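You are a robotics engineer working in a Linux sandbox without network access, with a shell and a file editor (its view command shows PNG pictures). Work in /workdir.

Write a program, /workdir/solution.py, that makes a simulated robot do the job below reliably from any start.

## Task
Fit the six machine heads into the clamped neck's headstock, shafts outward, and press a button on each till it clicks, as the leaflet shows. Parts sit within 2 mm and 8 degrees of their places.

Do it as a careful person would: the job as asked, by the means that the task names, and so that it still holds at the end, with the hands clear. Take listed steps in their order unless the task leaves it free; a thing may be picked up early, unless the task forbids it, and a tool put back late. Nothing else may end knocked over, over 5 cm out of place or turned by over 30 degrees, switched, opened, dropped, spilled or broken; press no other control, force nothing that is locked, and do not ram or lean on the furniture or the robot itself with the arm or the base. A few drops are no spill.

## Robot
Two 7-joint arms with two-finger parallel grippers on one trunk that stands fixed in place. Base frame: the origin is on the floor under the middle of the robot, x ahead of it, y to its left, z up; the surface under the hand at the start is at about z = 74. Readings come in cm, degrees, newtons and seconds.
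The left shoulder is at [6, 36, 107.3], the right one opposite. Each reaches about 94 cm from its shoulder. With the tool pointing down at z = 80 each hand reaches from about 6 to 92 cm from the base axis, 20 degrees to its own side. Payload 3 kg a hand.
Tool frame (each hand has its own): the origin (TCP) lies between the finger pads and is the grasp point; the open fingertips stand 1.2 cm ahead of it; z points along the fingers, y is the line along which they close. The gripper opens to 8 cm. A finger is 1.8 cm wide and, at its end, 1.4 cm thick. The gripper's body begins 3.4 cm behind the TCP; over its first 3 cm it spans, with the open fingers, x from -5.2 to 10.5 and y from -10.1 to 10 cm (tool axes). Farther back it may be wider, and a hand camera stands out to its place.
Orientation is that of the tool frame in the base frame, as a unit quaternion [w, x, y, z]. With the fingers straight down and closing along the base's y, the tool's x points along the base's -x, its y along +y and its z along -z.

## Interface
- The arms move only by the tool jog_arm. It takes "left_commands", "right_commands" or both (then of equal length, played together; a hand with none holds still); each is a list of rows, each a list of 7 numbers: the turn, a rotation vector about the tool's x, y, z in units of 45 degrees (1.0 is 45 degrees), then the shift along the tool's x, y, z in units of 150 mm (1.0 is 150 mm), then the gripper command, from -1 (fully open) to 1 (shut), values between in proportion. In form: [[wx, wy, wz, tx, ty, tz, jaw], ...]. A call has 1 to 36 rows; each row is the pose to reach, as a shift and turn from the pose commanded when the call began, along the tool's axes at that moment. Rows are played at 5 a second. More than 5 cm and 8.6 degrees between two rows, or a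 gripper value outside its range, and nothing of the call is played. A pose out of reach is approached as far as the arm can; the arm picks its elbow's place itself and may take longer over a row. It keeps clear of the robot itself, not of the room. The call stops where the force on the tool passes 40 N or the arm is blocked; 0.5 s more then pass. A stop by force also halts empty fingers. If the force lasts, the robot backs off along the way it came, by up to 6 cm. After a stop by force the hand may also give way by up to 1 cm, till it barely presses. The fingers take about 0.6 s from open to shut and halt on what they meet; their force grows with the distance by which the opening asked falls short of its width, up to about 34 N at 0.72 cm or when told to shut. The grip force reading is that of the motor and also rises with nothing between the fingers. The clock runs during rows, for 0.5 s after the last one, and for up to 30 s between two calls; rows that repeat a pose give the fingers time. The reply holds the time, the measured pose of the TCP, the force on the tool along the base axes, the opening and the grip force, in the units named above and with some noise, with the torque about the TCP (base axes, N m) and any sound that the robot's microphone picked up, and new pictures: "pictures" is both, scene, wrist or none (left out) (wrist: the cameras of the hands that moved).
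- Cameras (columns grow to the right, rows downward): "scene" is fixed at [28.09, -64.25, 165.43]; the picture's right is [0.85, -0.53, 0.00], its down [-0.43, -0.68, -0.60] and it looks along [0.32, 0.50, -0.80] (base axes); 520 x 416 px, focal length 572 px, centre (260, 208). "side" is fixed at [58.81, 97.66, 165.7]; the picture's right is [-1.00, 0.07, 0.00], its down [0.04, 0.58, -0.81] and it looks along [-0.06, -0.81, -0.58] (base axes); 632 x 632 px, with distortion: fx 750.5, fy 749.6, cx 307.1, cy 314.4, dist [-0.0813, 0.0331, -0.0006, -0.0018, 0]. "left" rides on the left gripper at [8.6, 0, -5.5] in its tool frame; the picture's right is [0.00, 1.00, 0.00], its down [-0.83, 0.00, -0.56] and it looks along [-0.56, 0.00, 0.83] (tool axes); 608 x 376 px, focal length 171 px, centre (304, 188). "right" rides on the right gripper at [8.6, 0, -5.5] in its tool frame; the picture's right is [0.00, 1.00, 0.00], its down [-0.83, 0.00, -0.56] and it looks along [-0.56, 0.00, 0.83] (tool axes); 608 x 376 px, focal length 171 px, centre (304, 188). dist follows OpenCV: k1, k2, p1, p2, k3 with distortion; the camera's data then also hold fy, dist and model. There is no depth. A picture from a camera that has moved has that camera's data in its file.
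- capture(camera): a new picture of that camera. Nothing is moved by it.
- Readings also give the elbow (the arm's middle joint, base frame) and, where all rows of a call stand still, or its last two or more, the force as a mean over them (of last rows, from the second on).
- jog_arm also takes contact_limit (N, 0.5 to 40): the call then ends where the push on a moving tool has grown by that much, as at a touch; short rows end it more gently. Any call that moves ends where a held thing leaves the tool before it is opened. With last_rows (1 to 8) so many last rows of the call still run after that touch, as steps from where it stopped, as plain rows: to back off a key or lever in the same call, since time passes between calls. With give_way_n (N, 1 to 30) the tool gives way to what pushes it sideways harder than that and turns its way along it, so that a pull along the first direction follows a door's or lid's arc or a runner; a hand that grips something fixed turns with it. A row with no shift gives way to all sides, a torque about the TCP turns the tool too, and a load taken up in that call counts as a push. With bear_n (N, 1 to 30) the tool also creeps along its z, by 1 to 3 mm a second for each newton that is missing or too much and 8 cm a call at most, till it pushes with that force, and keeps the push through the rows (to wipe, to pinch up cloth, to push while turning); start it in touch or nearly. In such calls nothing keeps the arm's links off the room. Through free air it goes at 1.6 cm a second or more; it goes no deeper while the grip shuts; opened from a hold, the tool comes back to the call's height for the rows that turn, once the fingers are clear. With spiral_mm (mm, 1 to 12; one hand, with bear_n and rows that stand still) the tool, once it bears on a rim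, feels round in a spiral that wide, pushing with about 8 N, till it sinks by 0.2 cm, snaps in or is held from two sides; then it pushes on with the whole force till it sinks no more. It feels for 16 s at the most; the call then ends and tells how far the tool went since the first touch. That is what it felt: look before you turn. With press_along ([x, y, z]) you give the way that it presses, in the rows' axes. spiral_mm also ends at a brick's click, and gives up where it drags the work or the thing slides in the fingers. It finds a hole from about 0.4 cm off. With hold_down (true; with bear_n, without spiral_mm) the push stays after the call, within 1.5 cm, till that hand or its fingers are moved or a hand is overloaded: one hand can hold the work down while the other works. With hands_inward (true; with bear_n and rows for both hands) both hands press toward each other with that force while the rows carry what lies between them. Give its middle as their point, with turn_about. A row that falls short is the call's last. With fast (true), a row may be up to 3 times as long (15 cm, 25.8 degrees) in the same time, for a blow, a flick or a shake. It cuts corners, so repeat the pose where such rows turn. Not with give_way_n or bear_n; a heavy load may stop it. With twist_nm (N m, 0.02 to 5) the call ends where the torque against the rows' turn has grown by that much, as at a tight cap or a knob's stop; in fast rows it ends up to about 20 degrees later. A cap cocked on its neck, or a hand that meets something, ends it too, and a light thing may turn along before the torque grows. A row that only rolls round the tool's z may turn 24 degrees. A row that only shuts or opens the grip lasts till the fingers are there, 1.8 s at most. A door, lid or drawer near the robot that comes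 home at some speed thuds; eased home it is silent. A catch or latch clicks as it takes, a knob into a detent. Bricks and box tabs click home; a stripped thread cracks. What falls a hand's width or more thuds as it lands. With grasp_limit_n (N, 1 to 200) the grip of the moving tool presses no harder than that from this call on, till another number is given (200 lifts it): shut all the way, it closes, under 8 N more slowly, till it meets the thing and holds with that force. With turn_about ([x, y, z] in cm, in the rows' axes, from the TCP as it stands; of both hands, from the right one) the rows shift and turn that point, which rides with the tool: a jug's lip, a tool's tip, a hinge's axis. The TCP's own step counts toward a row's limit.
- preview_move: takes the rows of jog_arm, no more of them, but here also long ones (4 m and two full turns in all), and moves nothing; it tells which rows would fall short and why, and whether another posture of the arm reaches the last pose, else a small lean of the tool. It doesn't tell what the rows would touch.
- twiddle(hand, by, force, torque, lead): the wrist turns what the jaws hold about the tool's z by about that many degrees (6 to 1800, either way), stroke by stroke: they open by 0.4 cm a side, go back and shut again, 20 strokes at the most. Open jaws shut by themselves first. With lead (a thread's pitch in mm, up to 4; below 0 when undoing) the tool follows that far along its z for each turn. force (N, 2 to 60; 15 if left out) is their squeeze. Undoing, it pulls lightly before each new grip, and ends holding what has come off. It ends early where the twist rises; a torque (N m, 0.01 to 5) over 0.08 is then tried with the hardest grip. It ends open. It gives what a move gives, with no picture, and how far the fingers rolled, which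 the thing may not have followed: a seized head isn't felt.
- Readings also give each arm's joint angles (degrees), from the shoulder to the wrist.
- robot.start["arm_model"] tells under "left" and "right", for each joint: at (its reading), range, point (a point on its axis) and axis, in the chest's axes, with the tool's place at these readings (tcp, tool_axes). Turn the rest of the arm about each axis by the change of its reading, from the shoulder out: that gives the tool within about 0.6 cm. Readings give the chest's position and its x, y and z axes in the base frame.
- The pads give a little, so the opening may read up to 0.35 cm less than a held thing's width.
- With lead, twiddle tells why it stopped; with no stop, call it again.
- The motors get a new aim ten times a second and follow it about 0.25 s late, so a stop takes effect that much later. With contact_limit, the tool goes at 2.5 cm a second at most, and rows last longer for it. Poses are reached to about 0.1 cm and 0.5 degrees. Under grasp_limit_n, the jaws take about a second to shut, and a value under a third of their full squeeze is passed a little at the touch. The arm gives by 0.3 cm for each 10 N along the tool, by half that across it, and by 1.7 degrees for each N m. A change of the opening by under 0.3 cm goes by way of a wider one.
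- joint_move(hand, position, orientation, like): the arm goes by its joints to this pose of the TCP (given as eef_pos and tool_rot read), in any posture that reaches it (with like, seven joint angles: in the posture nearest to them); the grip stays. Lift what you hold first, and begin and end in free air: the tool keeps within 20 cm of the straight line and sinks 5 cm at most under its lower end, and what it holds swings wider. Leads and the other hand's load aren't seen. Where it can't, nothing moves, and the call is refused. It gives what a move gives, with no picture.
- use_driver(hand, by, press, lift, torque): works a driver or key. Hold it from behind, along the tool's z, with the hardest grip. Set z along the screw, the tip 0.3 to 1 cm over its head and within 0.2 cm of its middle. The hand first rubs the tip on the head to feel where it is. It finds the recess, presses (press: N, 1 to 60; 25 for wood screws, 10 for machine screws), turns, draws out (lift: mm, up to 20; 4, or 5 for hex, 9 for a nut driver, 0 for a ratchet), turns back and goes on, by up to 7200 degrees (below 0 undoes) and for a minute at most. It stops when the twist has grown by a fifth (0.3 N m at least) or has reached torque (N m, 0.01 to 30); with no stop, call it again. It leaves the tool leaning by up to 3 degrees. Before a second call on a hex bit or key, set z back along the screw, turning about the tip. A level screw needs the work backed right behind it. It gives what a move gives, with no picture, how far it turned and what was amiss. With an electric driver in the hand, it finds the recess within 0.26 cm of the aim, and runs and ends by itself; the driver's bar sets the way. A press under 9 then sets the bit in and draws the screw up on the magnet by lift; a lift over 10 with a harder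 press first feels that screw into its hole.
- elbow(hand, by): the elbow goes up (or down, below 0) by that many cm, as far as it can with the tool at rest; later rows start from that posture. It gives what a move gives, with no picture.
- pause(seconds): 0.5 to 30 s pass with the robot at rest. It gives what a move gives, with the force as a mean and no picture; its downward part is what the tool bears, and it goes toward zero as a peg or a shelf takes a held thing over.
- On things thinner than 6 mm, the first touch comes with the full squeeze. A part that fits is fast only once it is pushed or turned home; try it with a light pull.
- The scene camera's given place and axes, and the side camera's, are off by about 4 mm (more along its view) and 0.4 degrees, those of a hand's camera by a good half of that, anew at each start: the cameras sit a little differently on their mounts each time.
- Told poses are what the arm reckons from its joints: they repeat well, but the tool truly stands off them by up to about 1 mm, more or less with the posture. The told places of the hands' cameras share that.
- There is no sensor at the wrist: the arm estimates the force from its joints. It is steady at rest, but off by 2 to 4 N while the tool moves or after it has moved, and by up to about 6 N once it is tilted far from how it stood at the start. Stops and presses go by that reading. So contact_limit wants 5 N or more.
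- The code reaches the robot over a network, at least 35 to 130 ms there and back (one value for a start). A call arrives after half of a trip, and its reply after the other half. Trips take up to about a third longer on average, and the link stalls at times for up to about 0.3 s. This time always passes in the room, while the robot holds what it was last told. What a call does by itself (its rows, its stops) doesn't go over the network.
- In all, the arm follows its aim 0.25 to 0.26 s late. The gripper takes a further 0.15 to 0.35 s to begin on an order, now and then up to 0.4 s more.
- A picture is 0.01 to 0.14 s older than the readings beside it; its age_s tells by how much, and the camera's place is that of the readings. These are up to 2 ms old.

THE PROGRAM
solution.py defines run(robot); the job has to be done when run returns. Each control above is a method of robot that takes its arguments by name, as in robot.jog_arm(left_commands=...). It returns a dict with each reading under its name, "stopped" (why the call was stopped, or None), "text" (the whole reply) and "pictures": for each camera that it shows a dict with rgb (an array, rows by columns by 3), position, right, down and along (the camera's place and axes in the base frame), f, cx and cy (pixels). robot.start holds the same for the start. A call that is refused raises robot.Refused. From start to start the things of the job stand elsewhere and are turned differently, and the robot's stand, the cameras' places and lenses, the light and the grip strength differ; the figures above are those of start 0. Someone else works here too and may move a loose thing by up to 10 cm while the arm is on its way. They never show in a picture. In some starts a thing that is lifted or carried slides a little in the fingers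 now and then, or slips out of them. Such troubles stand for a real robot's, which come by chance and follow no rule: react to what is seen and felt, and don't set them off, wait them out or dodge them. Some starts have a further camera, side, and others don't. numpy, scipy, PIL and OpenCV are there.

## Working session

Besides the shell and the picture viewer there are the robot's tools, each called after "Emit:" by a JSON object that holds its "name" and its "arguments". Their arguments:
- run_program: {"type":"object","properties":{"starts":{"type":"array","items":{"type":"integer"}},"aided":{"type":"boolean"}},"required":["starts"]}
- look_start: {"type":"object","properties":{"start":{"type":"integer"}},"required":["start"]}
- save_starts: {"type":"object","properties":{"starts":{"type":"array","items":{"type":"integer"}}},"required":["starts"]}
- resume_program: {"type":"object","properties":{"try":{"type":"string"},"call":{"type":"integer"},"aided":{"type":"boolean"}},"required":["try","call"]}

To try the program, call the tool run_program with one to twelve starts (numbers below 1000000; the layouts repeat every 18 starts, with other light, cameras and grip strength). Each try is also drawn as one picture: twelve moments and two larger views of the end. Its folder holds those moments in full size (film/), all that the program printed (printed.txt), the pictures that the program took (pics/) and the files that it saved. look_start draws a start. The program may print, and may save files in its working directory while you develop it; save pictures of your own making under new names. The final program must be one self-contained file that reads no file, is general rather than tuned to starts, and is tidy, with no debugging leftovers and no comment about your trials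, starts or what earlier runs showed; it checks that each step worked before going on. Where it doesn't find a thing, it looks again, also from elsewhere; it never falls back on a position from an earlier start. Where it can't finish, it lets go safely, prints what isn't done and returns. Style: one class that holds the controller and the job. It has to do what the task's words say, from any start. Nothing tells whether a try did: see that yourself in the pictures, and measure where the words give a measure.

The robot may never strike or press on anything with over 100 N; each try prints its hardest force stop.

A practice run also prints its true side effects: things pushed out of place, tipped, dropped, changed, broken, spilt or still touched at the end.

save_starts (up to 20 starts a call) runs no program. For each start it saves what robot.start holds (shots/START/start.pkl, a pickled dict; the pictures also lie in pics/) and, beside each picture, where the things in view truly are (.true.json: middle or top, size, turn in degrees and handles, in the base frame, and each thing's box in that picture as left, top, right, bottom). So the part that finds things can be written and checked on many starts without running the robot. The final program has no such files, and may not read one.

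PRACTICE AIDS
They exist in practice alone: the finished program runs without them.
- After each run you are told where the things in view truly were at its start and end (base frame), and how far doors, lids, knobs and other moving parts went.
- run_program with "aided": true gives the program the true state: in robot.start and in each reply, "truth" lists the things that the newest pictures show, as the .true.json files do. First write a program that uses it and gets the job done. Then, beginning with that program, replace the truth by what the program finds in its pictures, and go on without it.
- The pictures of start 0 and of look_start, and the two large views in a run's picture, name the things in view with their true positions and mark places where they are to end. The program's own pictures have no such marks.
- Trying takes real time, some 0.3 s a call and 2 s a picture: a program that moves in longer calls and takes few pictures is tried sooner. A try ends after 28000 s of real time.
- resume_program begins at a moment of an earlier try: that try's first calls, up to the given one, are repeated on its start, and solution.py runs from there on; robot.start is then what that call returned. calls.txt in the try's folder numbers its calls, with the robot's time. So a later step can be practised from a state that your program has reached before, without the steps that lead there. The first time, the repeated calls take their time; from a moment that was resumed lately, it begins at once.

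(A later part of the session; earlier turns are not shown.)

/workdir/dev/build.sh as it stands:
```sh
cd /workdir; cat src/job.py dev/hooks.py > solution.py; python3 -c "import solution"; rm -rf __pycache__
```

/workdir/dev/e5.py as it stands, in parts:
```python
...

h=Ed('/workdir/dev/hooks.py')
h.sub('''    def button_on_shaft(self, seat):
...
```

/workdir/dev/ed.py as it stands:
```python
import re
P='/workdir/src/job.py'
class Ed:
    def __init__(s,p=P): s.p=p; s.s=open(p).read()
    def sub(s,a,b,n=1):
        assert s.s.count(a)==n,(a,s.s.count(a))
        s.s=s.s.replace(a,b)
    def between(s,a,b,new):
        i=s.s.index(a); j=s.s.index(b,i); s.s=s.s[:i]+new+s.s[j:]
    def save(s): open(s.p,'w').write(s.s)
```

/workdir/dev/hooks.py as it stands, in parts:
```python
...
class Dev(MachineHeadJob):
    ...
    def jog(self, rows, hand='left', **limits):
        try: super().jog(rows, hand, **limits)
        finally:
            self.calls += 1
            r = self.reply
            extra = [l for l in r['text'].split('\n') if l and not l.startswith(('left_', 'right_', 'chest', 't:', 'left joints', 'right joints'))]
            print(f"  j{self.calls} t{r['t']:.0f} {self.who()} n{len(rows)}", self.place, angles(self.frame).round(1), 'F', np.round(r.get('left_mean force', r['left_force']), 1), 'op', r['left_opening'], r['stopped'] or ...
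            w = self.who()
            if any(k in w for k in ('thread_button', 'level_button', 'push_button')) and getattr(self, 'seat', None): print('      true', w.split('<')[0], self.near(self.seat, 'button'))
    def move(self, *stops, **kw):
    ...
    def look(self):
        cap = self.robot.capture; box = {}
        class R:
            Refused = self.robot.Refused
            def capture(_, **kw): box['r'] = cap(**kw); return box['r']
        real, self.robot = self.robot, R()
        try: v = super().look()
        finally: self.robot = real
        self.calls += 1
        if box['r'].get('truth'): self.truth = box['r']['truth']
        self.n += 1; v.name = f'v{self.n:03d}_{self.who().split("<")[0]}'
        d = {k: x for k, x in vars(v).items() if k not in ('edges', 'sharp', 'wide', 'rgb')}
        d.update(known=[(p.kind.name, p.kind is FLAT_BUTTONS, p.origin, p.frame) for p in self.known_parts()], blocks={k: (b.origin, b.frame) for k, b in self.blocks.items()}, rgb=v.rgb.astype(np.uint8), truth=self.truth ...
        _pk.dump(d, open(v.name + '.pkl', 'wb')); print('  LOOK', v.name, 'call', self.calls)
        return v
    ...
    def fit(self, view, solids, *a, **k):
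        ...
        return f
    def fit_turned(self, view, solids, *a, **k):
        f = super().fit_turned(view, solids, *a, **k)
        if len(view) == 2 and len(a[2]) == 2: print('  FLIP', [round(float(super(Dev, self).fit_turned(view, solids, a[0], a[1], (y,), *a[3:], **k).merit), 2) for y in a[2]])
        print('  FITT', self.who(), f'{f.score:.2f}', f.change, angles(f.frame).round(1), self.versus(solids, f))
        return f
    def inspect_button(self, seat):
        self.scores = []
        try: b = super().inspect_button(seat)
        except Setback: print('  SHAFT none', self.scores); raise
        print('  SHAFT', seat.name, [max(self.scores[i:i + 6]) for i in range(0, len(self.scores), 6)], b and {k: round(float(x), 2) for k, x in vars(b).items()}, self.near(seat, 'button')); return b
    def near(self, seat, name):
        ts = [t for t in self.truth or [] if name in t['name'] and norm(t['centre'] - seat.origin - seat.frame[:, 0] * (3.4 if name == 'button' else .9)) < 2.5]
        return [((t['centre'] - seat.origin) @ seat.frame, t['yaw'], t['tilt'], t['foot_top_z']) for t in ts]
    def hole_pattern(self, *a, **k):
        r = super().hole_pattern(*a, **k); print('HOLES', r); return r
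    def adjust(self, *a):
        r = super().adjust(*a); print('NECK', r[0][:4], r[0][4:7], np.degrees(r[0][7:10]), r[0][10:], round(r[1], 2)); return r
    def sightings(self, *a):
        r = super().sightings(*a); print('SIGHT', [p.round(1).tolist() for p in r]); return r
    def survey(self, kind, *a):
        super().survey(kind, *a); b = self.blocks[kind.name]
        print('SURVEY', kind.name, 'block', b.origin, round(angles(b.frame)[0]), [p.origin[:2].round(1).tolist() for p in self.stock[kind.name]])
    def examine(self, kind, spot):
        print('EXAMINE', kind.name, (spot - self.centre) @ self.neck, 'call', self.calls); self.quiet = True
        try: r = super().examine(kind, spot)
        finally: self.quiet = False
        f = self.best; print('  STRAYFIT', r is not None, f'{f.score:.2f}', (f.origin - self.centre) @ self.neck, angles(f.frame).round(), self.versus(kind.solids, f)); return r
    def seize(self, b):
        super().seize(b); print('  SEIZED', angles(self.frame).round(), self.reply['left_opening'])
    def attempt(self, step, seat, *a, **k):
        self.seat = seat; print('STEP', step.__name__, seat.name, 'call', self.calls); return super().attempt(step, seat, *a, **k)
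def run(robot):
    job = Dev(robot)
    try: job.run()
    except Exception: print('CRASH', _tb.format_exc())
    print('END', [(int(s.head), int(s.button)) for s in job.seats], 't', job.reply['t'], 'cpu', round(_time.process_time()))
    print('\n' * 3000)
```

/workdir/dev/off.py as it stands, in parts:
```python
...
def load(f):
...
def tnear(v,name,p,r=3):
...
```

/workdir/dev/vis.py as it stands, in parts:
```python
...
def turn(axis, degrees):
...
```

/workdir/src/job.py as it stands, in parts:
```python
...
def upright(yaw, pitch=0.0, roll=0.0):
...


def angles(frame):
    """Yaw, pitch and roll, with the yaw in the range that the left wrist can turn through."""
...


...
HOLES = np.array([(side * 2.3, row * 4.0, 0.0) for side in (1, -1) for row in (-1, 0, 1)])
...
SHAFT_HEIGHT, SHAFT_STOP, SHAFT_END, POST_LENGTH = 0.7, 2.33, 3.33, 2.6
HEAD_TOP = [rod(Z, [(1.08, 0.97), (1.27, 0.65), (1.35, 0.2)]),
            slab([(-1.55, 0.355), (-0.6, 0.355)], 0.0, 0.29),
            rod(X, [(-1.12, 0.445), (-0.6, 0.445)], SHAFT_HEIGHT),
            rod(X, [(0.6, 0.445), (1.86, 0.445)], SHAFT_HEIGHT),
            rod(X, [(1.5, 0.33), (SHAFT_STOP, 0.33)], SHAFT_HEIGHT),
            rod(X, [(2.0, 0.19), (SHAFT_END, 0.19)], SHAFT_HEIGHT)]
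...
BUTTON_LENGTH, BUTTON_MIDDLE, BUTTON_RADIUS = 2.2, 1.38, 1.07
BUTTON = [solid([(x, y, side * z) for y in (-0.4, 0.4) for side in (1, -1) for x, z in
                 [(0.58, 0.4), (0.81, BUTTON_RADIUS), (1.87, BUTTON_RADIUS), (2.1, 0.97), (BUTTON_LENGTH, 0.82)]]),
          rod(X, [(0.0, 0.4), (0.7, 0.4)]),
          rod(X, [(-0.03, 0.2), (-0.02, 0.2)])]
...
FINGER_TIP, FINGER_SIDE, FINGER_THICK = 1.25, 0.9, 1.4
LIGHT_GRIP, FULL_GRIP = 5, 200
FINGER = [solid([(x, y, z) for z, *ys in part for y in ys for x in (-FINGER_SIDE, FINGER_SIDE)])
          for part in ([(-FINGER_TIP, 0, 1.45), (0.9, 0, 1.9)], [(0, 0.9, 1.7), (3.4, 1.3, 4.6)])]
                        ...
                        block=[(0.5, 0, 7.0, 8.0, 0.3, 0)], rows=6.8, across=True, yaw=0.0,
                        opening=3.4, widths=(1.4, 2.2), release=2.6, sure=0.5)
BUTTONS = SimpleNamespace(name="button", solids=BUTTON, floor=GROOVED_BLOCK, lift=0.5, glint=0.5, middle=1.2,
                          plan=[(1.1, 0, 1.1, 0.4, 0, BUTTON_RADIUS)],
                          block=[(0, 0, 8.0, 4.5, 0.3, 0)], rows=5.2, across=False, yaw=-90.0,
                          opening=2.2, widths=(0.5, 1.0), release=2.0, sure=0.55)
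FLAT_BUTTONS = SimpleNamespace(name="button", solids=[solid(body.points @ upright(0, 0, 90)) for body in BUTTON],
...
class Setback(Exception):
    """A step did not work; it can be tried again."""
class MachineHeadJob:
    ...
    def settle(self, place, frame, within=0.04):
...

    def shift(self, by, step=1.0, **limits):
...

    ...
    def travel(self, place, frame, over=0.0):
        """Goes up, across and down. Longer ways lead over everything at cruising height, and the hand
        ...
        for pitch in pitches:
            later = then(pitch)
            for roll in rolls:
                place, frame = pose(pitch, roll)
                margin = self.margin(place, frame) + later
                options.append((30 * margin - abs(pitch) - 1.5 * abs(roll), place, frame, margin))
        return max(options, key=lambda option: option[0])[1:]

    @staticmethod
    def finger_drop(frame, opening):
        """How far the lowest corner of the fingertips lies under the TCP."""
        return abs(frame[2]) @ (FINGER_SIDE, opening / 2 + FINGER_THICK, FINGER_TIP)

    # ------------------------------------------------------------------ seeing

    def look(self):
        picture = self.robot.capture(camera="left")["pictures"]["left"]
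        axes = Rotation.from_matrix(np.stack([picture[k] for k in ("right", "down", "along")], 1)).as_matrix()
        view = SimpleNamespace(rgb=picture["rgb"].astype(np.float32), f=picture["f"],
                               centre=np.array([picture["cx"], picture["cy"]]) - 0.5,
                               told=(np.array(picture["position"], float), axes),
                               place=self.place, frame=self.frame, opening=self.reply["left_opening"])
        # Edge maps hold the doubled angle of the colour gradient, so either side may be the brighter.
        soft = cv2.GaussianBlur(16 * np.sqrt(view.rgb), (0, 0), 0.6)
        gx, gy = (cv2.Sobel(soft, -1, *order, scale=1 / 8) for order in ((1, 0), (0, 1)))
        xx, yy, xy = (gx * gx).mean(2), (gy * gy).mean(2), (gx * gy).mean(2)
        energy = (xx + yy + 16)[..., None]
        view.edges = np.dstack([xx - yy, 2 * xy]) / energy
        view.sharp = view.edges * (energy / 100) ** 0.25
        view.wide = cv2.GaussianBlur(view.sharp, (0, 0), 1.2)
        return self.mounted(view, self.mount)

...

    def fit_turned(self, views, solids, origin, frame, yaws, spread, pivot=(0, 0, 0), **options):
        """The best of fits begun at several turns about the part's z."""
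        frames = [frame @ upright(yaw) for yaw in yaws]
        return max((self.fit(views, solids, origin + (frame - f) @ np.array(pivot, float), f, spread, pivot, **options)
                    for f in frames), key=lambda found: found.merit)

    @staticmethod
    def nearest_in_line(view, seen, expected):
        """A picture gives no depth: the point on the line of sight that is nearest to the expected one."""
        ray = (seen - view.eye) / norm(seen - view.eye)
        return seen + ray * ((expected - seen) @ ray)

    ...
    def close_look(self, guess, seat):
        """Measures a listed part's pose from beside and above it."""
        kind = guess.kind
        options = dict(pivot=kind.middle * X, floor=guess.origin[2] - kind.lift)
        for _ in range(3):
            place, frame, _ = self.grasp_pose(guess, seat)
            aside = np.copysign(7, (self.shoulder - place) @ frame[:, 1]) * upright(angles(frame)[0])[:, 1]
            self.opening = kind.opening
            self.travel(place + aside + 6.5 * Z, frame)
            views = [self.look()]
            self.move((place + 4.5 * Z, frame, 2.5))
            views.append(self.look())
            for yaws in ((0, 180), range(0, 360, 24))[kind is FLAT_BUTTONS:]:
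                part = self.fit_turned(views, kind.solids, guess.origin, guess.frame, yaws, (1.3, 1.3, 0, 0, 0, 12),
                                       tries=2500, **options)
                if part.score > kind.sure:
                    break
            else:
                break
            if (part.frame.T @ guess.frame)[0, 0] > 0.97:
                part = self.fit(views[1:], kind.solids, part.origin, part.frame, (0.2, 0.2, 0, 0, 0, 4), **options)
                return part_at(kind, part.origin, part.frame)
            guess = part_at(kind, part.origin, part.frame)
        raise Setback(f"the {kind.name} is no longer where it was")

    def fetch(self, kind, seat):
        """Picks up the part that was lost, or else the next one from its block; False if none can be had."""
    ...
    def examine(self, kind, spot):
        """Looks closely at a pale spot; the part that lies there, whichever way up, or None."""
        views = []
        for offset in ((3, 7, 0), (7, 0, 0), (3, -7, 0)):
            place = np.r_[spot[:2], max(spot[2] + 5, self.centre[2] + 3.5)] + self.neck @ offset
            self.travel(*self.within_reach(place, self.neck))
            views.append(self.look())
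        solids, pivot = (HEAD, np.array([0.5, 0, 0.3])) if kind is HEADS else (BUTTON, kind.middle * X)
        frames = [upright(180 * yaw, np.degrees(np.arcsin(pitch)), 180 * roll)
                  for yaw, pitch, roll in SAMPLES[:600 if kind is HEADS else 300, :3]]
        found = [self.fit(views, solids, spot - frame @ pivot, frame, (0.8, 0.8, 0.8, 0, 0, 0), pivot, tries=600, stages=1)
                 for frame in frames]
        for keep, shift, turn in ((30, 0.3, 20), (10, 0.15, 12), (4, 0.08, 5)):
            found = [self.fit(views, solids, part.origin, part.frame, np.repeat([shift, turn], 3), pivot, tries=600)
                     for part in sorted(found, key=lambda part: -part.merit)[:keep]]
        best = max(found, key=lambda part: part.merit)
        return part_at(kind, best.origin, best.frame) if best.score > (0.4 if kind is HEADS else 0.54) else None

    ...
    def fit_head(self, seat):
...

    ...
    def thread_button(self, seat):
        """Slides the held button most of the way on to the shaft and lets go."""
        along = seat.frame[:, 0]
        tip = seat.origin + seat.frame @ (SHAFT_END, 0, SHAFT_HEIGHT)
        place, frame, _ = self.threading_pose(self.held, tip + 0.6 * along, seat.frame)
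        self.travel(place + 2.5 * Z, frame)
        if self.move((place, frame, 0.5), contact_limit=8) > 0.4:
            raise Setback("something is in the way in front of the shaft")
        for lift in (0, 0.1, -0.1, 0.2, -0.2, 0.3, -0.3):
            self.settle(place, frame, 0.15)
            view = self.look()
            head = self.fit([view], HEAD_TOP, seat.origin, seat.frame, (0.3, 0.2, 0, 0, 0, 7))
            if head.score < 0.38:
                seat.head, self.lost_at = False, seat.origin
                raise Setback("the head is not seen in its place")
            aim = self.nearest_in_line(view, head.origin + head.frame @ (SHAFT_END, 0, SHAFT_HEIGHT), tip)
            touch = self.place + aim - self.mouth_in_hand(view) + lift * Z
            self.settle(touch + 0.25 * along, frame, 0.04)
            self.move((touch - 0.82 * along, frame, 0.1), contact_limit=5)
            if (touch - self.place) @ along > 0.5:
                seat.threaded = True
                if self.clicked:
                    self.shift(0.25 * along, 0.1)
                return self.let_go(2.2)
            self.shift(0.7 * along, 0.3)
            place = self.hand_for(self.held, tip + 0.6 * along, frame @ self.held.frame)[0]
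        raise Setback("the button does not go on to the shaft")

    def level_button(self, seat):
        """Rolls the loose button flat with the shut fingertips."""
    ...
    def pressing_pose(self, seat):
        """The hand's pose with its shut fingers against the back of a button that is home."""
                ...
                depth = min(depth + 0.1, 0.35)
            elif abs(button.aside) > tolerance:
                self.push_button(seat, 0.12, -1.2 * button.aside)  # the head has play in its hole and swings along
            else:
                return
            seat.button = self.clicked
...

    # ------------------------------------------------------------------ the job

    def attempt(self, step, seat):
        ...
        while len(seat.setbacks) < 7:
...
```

```bash
cd /workdir/dev && python3 - <<'E'
from ed import Ed
e=Ed()
e.sub('''        # Edge maps hold the doubled angle of the colour gradient, so either side may be the brighter.
        soft = cv2.GaussianBlur(16 * np.sqrt(view.rgb), (0, 0), 0.6)
        gx, gy = (cv2.Sobel(soft, -1, *order, scale=1 / 8) for order in ((1, 0), (0, 1)))
        xx, yy, xy = (gx * gx).mean(2), (gy * gy).mean(2), (gx * gy).mean(2)
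''','''        # Edge maps hold the doubled angle of the gradient in brightness and hue, so either side may be the brighter.
        soft = np.dstack([cv2.GaussianBlur(11 * np.sqrt(view.rgb).mean(2), (0, 0), 0.6),
                          300 * np.diff(np.log(cv2.GaussianBlur(view.rgb, (0, 0), 1.0) + 8), axis=2)])
        gx, gy = (cv2.Sobel(soft, -1, *order, scale=1 / 8) for order in ((1, 0), (0, 1)))
        xx, yy, xy = (gx * gx).sum(2), (gy * gy).sum(2), (gx * gy).sum(2)
''')
e.sub('release=2.6, sure=0.5)','release=2.6, sure=0.38)')
e.sub('release=2.0, sure=0.55)','release=2.0, sure=0.58)')
e.between('    def fit_turned(','    @staticmethod\n    def nearest_in_line','''    def fit_turned(self, views, solids, origin, frame, yaws, spread, pivot=(0, 0, 0), **options):
        """The best of fits begun at several turns about the part's z; a near tie goes to the lesser turn."""
        found = []
        for yaw in yaws:
            turned = frame @ upright(yaw)
            part = self.fit(views, solids, origin + (frame - turned) @ np.array(pivot, float), turned, spread, pivot,
                            **options)
            found.append((part.merit * (1 - abs(yaw) / 4500), part))
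        return max(found, key=lambda option: option[0])[1]

''')
e.sub('range(0, 360, 24))[kind','range(-168, 180, 24))[kind')
e.sub('if head.score < 0.38:','if head.score < 0.28:')
e.between('    def inspect_button(','    # ------------------------------------------------------------------ the job','''    def inspect_button(self, seat):
        """How far the seat's button is from the middle line and from level; feels for it if no picture shows it."""
        place, frame = self.pressing_pose(seat)
        self.opening = 0
        for offset in ((1.0, 0, 1.2), (0.5, 2.5, 2.0), (0.5, -2.5, 2.0)):
            self.travel(place + seat.frame @ offset, frame, over=1.0)
            view = self.look()
            head = self.fit([view], HEAD_TOP[:-1], seat.origin, seat.frame, (0.3, 0.2, 0, 0, 0, 8))
            home = head.origin + head.frame @ (SHAFT_STOP, 0, SHAFT_HEIGHT)
            button = max((self.fit([view], BUTTON[:2], home + 0.3 * head.frame[:, 0], head.frame @ upright(0, 0, roll),
                                   (0.5, 0.08, 0.08, 16, 4, 4), tries=800) for roll in range(0, 180, 30)),
                         key=lambda found: found.merit)
            if button.score > 0.48:
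                middle = button.origin + BUTTON_MIDDLE * button.frame[:, 0]
                return (middle - head.origin) @ seat.frame[:, 1], angles(button.frame)[2] % 180 - 90
        self.push_button(seat, FIRM_PUSH)
        return (SHAFT_STOP + BUTTON_MIDDLE) * head.frame[:, 0] @ seat.frame[:, 1], 0.0

    def push_button(self, seat, depth, sideways=0.0):
        """Presses on the button's back, and may drag it sideways. A firm push that meets nothing tells of its loss."""
        along, across, _ = seat.frame.T
        place, frame = self.pressing_pose(seat)
        self.travel(place + along, frame)
        self.settle(place + 0.7 * along, frame, 0.08)
        idle = np.array(self.reply["left_force"])
        self.move((place - depth * along, frame, 0.12), (place - depth * along + sideways * across, frame, 0.06),
                  contact_limit=25)
        felt = (self.reply["left_force"] - idle) @ along > 4 or self.reply["stopped"] or "snap" in self.reply["text"]
        self.move((place + along, frame, 0.4), contact_limit=25)
        if depth >= FIRM_PUSH and not felt:
            seat.threaded = seat.button = False
            self.lost_at = seat.origin + 5 * along
            raise Setback("the button is not on the shaft")

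    def fit_button(self, seat):
        """Sees to it that the seat's button is on, level and clicked home, and that it points straight out."""
        if not seat.head:
            self.fit_head(seat)
        self.clicked, depth, levellings = seat.button, 0.15, 0
        if not seat.threaded:
            if not seat.head or not self.fetch(BUTTONS, seat):
                return
            self.thread_button(seat)
            self.level_button(seat)
        for tolerance in np.linspace(0.11 if seat.button else 0.07, 0.15, 10):
            aside, roll = self.inspect_button(seat)
            if abs(roll) > 7 and levellings < 3:
                self.level_button(seat)
                levellings += 1
            elif not self.clicked:
                self.push_button(seat, depth)
                depth = min(depth + 0.15, FIRM_PUSH)
            elif abs(aside) > tolerance:
                self.push_button(seat, 0.12, -1.2 * aside)  # the head has play in its hole and swings along
            elif abs(roll) <= 7:
                return
            seat.button = self.clicked
        raise Setback("the button does not sit straight" if self.clicked else "the button did not click")

''')
e.sub('''LIGHT_GRIP, FULL_GRIP = 5, 200
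''','''LIGHT_GRIP, FULL_GRIP = 5, 200  # newtons
FIRM_PUSH = 0.4  # how far the fingers aim past the back of a button that is home
''')
e.save()
h=Ed('/workdir/dev/hooks.py')
h.sub("'op', r['left_opening'], r['stopped']","'op', r['left_opening'], r['left_finger_force'], r['stopped']")
h.sub("b and {k: round(float(x), 2) for k, x in vars(b).items()}","np.round(b, 2)")
h.sub("d.update(known=","d.update(seat=getattr(self, 'seat', None) and self.seat.name, known=")
h.save()
E
cat > ex.py <<'E'
from off import *
for d in sorted(glob.glob('/workdir/runs/'+sys.argv[1])):
    fs=sorted(glob.glob(d+'/v*examine.pkl'))
    L=[l for l in open(d+'/printed.txt') if l.startswith(('EXAMINE','  STRAYFIT'))]
    seen=[]
    for k in range(len(fs)//3):
        sp=np.array(re.search(r'\[(.*?)\]',L[2*k])[1].split(),float)
        if any(norm(sp-s)<.5 for s in seen): continue
        seen.append(sp)
        vs=[load(f) for f in fs[3*k:3*k+3]]; J=vs[-1][0]; it=iter([v for _,v in vs]); J.look=lambda:next(it); J.travel=lambda *a:0; J.within_reach=lambda *a:a
        best=[]; fit=J.fit
        def rec(*a,**kw):
            r=fit(*a,**kw); best.append(r); return r
        J.fit=rec
        J.examine(BUTTONS,J.centre+J.neck@sp); b=max(best[-4:],key=lambda p:p.merit)
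        t=tnear(vs[-1][1],'button',b.origin+1.1*b.frame[:,0],1.0)
        print(d[-8:],sp.round(1),'old',L[2*k+1].split()[1:3],'new %.2f'%b.score,angles(b.frame).round(),[(np.array(q['centre'])-b.origin-1.1*b.frame[:,0]).round(1) for q in t],flush=True)
        if k>11: break
E
export OMP_NUM_THREADS=1; (python3 ex.py '02[01]_*' > /tmp/o1 2>&1 &  python3 ex.py '027_*' > /tmp/o2 2>&1; wait); cat /tmp/o1 /tmp/o2 | sed 's/  */ /g'
```

```text
0_start1 [-3.6 7.5 -5.2] old ['True', '0.46'] new 0.47 [-219. -80. 130.] []
0_start1 [-2.3 1.9 1.6] old ['True', '0.66'] new 0.76 [-7. 3. 5.] [array([-0. , 0. , -0.1])]
0_start1 [ 22.5 -31.3 -2. ] old ['False', '0.28'] new 0.28 [-218. 1. 25.] []
0_start1 [-4.5 5.3 3.1] old ['False', '0.26'] new 0.36 [-204. -59. -167.] []
0_start1 [-4. 10.5 -5. ] old ['True', '0.72'] new 0.77 [ -14. -9. -105.] [array([-0.1, -0. , -0.1])]
0_start1 [-4.1 7. 2.1] old ['False', '0.27'] new 0.34 [ 81. -75. -80.] []
0_start1 [-4.9 10.4 -4.8] old ['True', '0.75'] new 0.79 [-13. 2. 92.] [array([-0. , -0.1, -0. ])]
0_start1 [ 22.8 -31.8 -2.7] old ['False', '0.30'] new 0.25 [-217. 4. 27.] []
0_start3 [-13.5 31.2 -5.6] old ['True', '0.58'] new 0.62 [73. 3. 93.] [array([-0. , -0. , -0.1])]
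0_start3 [-6.9 5. -5.8] old ['True', '0.82'] new 0.83 [13. 1. 89.] [array([ 0. , -0. , -0.1])]
0_start3 [-3.7 7.4 -5.5] old ['True', '0.46'] new 0.48 [-103. -66. -166.] []
1_start1 [-5. 29.7 -4.7] old ['True', '0.62'] new 0.73 [-35. -2. 97.] [array([-0. , -0. , -0.1])]
1_start1 [-3.3 1.7 1.6] old ['True', '0.56'] new 0.71 [ 7. -1. 2.] [array([ 0.1, -0. , -0.2])]
1_start1 [-3.8 23.5 -3.9] old ['True', '0.56'] new 0.69 [-194. -40. 180.] [array([-0.3, 0.1, 0.2])]
1_start1 [-10.2 -6. -5.4] old ['True', '0.67'] new 0.75 [-211. 6. -109.] [array([-0. , 0.1, -0.2])]
1_start1 [-2.1 28.1 -5.5] old ['True', '0.72'] new 0.76 [-131. 7. -88.] [array([-0. , -0.1, -0.1])]
1_start1 [-8.6 8.4 -5.6] old ['True', '0.70'] new 0.79 [-10. -2. 98.] [array([ 0. , -0. , -0.1])]
1_start3 [-0.9 23.9 -3.8] old ['True', '0.79'] new 0.79 [ 87. 5. -96.] [array([-0.1, -0. , -0. ])]
1_start3 [-0.4 5.5 0.9] old ['True', '0.78'] new 0.76 [-121. 90. 106.] [array([-0.1, -0. , -0. ])]
1_start3 [-0.9 6.7 1.6] old ['True', '0.81'] new 0.84 [-14. 0. 178.] [array([-0.1, 0. , -0. ])]
1_start3 [ 0.5 14. -3.9] old ['True', '0.72'] new 0.76 [-25. 88. 89.] [array([-0.1, -0. , -0.1])]
1_start3 [-14.2 10.3 -5.6] old ['True', '0.78'] new 0.82 [-115. 6. -90.] [array([-0.1, -0.1, -0.1])]
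1_start3 [ 3. 19.8 -3. ] old ['True', '0.72'] new 0.77 [-113. -5. 1.] [array([-0. , 0. , -0.2])]
1_start3 [-19.3 21.7 -2.4] old ['True', '0.82'] new 0.85 [ 25. 1. -91.] [array([ 0., -0., -0.])]
1_start3 [19.4 28.8 -4.2] old ['True', '0.52'] new 0.50 [-137. -45. -123.] []
1_start3 [20.1 29.4 -5.3] old ['False', '0.41'] new 0.40 [-124. -43. -136.] []
1_start3 [21.1 30.2 -5.4] old ['False', '0.33'] new 0.40 [-182. -47. 3.] []
_start18 [11. 4.4 -3.9] old ['False', '0.38'] new 0.40 [ -0. -23. 1.] []
_start20 [ 5.7 30. -3.8] old ['True', '0.85'] new 0.83 [-38. 2. 90.] []
_start20 [11.1 20.3 -3.6] old ['True', '0.75'] new 0.79 [ -93. 1. -176.] []
```

```bash
cd /workdir && sed -i 's/best.score > (0.4 if kind is HEADS else 0.54)/best.score > (0.4 if kind is HEADS else 0.56)/' src/job.py && grep -h 'NECK\|STEP fit_button' runs/027_start19/printed.txt | head -6; cat > dev/exp6.py <<'E'


def prime(robot, x, heads=6, buttons=0):
    robot.start.setdefault('chest position', [0, 0, 107.3])
    job = Dev(robot)
    job.centre, job.neck, job.mount = np.array(x[:3]), upright(x[3]), np.r_[x[4:7], np.radians(x[7:10])]
    job.seats = [SimpleNamespace(name=f"{'far' if hole[0] > 0 else 'near'} hole {k % 3 + 1}", origin=job.centre + job.neck @ hole,
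                                 frame=job.neck @ upright(0 if hole[0] > 0 else 180), head=k < heads, threaded=k < buttons, button=k < buttons, setbacks=[])
                 for k, hole in enumerate(HOLES)]
    return job
def run(robot):
    job = prime(robot, NECKX, 6, 4); job.opening = 0
    job.shift(2 * Z)
    for seat in job.seats:
        job.seat = seat
        place, frame = job.pressing_pose(seat)
        job.travel(place + seat.frame @ (1, 0, 1.2), frame, over=1.0)
        try:
            job.push_button(seat, FIRM_PUSH); print('RESULT felt', job.inspect_button(seat))
        except Setback as s: print('RESULT', s)
    print('\n' * 3000)
E
python3 - <<'E'
import re
l=[l for l in open('/workdir/runs/027_start19/printed.txt') if l.startswith('NECK')][0]
x=[float(v) for v in re.findall(r'-?\d+\.\d*',l)][:10]
open('/workdir/solution.py','w').write(open('/workdir/src/job.py').read()+open('/workdir/dev/hooks.py').read()+open('/workdir/dev/exp6.py').read().replace('NECKX',str(x)))
E
```

```text
NECK [65.69  2.99 80.16 -0.02] [ 0.1  -0.06  0.41] [ 0.01 -0.26  0.06] [0.47] 0.2
STEP fit_button far hole 1 call 146
STEP fit_button far hole 2 call 183
STEP fit_button far hole 3 call 218
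STEP fit_button near hole 1 call 247
STEP fit_button near hole 2 call 276
```

Emit:
{"name": "resume_program", "arguments": {"try": "027_start19", "call": 276, "aided": true}}

```text
start 19: the program ran to its end; ended at 540 s after 41 calls; force stops 0; side effects: none; picture: runs/028_start19/film.png
truly, at the start (base frame, cm): machine head middle [49.6, 30.6, 76.6], turned -106.0 degrees; machine head middle [48.1, 25.6, 76.6], turned -106.0 degrees; machine head middle [46.7, 20.6, 76.6], turned -106.0 degrees; machine head middle [56.1, 28.7, 76.6], turned -106.0 degrees; machine head middle [54.6, 23.7, 76.6], turned -106.0 degrees; machine head middle [53.2, 18.7, 76.6], turned -106.0 degrees; tuning button middle [66.4, 30.3, 76.3], turned -100.0 degrees; tuning button middle [65.6, 25.2, 76.3], turned -100.0 degrees; tuning button middle [64.7, 20.1, 76.3], turned -100.0 degrees; tuning button middle [71.6, 29.5, 76.3], turned -100.0 degrees; tuning button middle [70.7, 24.3, 76.3], turned -100.0 degrees; tuning button middle [69.8, 19.2, 76.3], turned -100.0 degrees; drilled walnut block middle [51.5, 24.6, 75.6], turned -106.0 degrees; grooved walnut block middle [68.1, 24.8, 74.9], turned -100.0 degrees
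truly, at the end (base frame, cm): machine head middle [68.9, 7.0, 79.6], turned -91.0 degrees; machine head middle [68.9, -1.0, 79.6], turned -90.0 degrees; machine head middle [68.9, 3.0, 79.6], turned -89.0 degrees; machine head middle [62.5, 7.0, 79.6], turned 90.0 degrees; machine head middle [62.5, -1.0, 79.6], turned 91.0 degrees; machine head middle [62.5, 3.0, 79.6], turned 89.0 degrees; tuning button middle [71.4, 6.9, 80.9], turned 89.0 degrees; tuning button middle [71.4, -1.0, 80.9], turned 90.0 degrees; tuning button middle [71.4, 3.1, 80.9], turned 91.0 degrees; tuning button middle [71.5, 29.5, 76.3], turned -97.0 degrees; tuning button middle [60.0, -1.1, 80.9], turned 91.0 degrees; tuning button middle [69.8, 19.2, 76.3], turned -96.0 degrees; drilled walnut block middle [51.5, 24.6, 75.6], turned -106.0 degrees; grooved walnut block middle [68.1, 24.8, 74.9], turned -99.0 degrees; leaflet middle [93.1, -6.7, 87.3], turned -84.0 degrees
```

```bash
cd /workdir; grep -v '^$' runs/028_start19/printed.txt | grep 'push_button\|RESULT\|CRASH' | grep -v 'true\|travel' | sed 's/  */ /g' | cut -c1-150
```

```text
 j5 t473 settle<push_button n2 [74.11 -1.04 81.65] [ 0. -0.2 0. ] F [ 0.2 -1. 0.4] op 0.0 20.6 
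 j6 t476 push_button<run n12 [73.35 -0.96 81.71] [ 0.1 -0.5 -0.1] F [ 5.7 -0.6 0.8] op 0.0 21.0 
 j7 t477 push_button<run n4 [74.12 -1.07 81.49] [0. 0.5 0.1] F [-1.8 -1.1 0.2] op 0.0 19.8 
RESULT felt (np.float64(-0.014772345912407234), np.float64(-0.512650127989474))
 j12 t484 settle<push_button n2 [74.1 3.04 81.61] [ 0.1 0. -0.2] F [ 0.8 -1.6 0.6] op 0.0 20.7 
 j13 t488 push_button<run n12 [73.35 3.08 81.78] [ 0.2 -0. 0.1] F [ 8.8 -1.8 0.7] op 0.0 20.8 
 j14 t489 push_button<run n4 [74.11 2.89 81.47] [-0.5 0.3 0.1] F [-1.2 0.4 0.2] op 0.0 20.2 
RESULT felt (np.float64(0.031043819077285723), np.float64(0.18067368971011888))
 j19 t496 settle<push_button n2 [74.14 7.06 81.62] [-0.5 0.1 0.2] F [ 0.1 -1. 0.8] op 0.0 20.1 
 j20 t499 push_button<run n12 [73.34 7.02 81.75] [ 0. -0.1 -0.1] F [ 8.3 -1.4 0.8] op 0.0 20.6 
 j21 t500 push_button<run n4 [74.05 6.89 81.37] [-0. 0.3 -0.1] F [-1.9 -1.4 1.2] op 0.0 20.1 
RESULT felt (np.float64(-0.07237277900455964), np.float64(-1.5486073796577529))
 j27 t514 settle<push_button n2 [57.23 -1.06 81.58] [-179.7 0. -0.1] F [-1.2 -1.2 0.2] op 0.0 20.9 
 j28 t517 push_button<run n12 [58. -1.11 81.64] [-180.3 -0.5 0.3] F [-11.6 -1. 2. ] op 0.0 20.5 
 j29 t518 push_button<run n4 [57.38 -0.91 81.64] [-179.8 0.5 -0.3] F [ 0.2 -1.9 0.2] op 0.0 20.5 
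RESULT felt (np.float64(0.04059398654658502), np.float64(-1.3121905073073776))
 j34 t525 settle<push_button n2 [57.29 3.04 81.61] [-179.8 0.3 0.1] F [-1.3 -1.2 0.1] op 0.0 20.4 
 j35 t528 push_button<run n11 [58.34 2.91 81.61] [-180.2 -0.3 0.2] F [-1.1 -0.6 0.1] op 0.0 20.7 
 j36 t530 push_button<run n5 [56.96 3.09 81.63] [-180.1 -0. -0.3] F [ 1.1 -1.1 0.1] op 0.0 20.5 
RESULT the button is not on the shaft
 j39 t535 settle<push_button n2 [57.28 7.02 81.56] [-180.2 0.1 -0.3] F [-1.6 -0.8 -0.2] op 0.0 21.1 
 j40 t538 push_button<run n12 [58.36 6.98 81.63] [-179.9 -0.1 -0. ] F [-2.4 -0.3 -0.2] op 0.0 20.6 
 j41 t540 push_button<run n5 [57.05 6.95 81.59] [-179.9 -0.1 -0. ] F [ 0.2 -0.5 -0.4] op 0.0 20.3 
RESULT the button is not on the shaft
```

```bash
cd /workdir/dev && python3 - <<'E'
from ed import Ed
e=Ed()
e.sub('''        idle = np.array(self.reply["left_force"])
''','')
e.sub('''        felt = (self.reply["left_force"] - idle) @ along > 4 or self.reply["stopped"] or "snap" in self.reply["text"]
''','''        short = (self.place - place) @ along + depth
''')
e.sub("if depth >= FIRM_PUSH and not felt:","if depth >= FIRM_PUSH and short < 0.15:")
e.save()
E
cat > sum.sh <<'E'
# per start: setbacks, end line, inspect scores
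for d in /workdir/runs/$1; do echo "== ${d##*/}: $(grep -h '^far\|^near\|^Stopped\|^Not\|^END\|CRASH' $d/printed.txt | sed 's/\[(1, 1), (1, 1), (1, 1), (1, 1), (1, 1), (1, 1)\]/ok/' | tr '\n' ';' | cut -c1-600)"; done
E
cd .. && sh dev/build.sh
```

```text
(no output)
```

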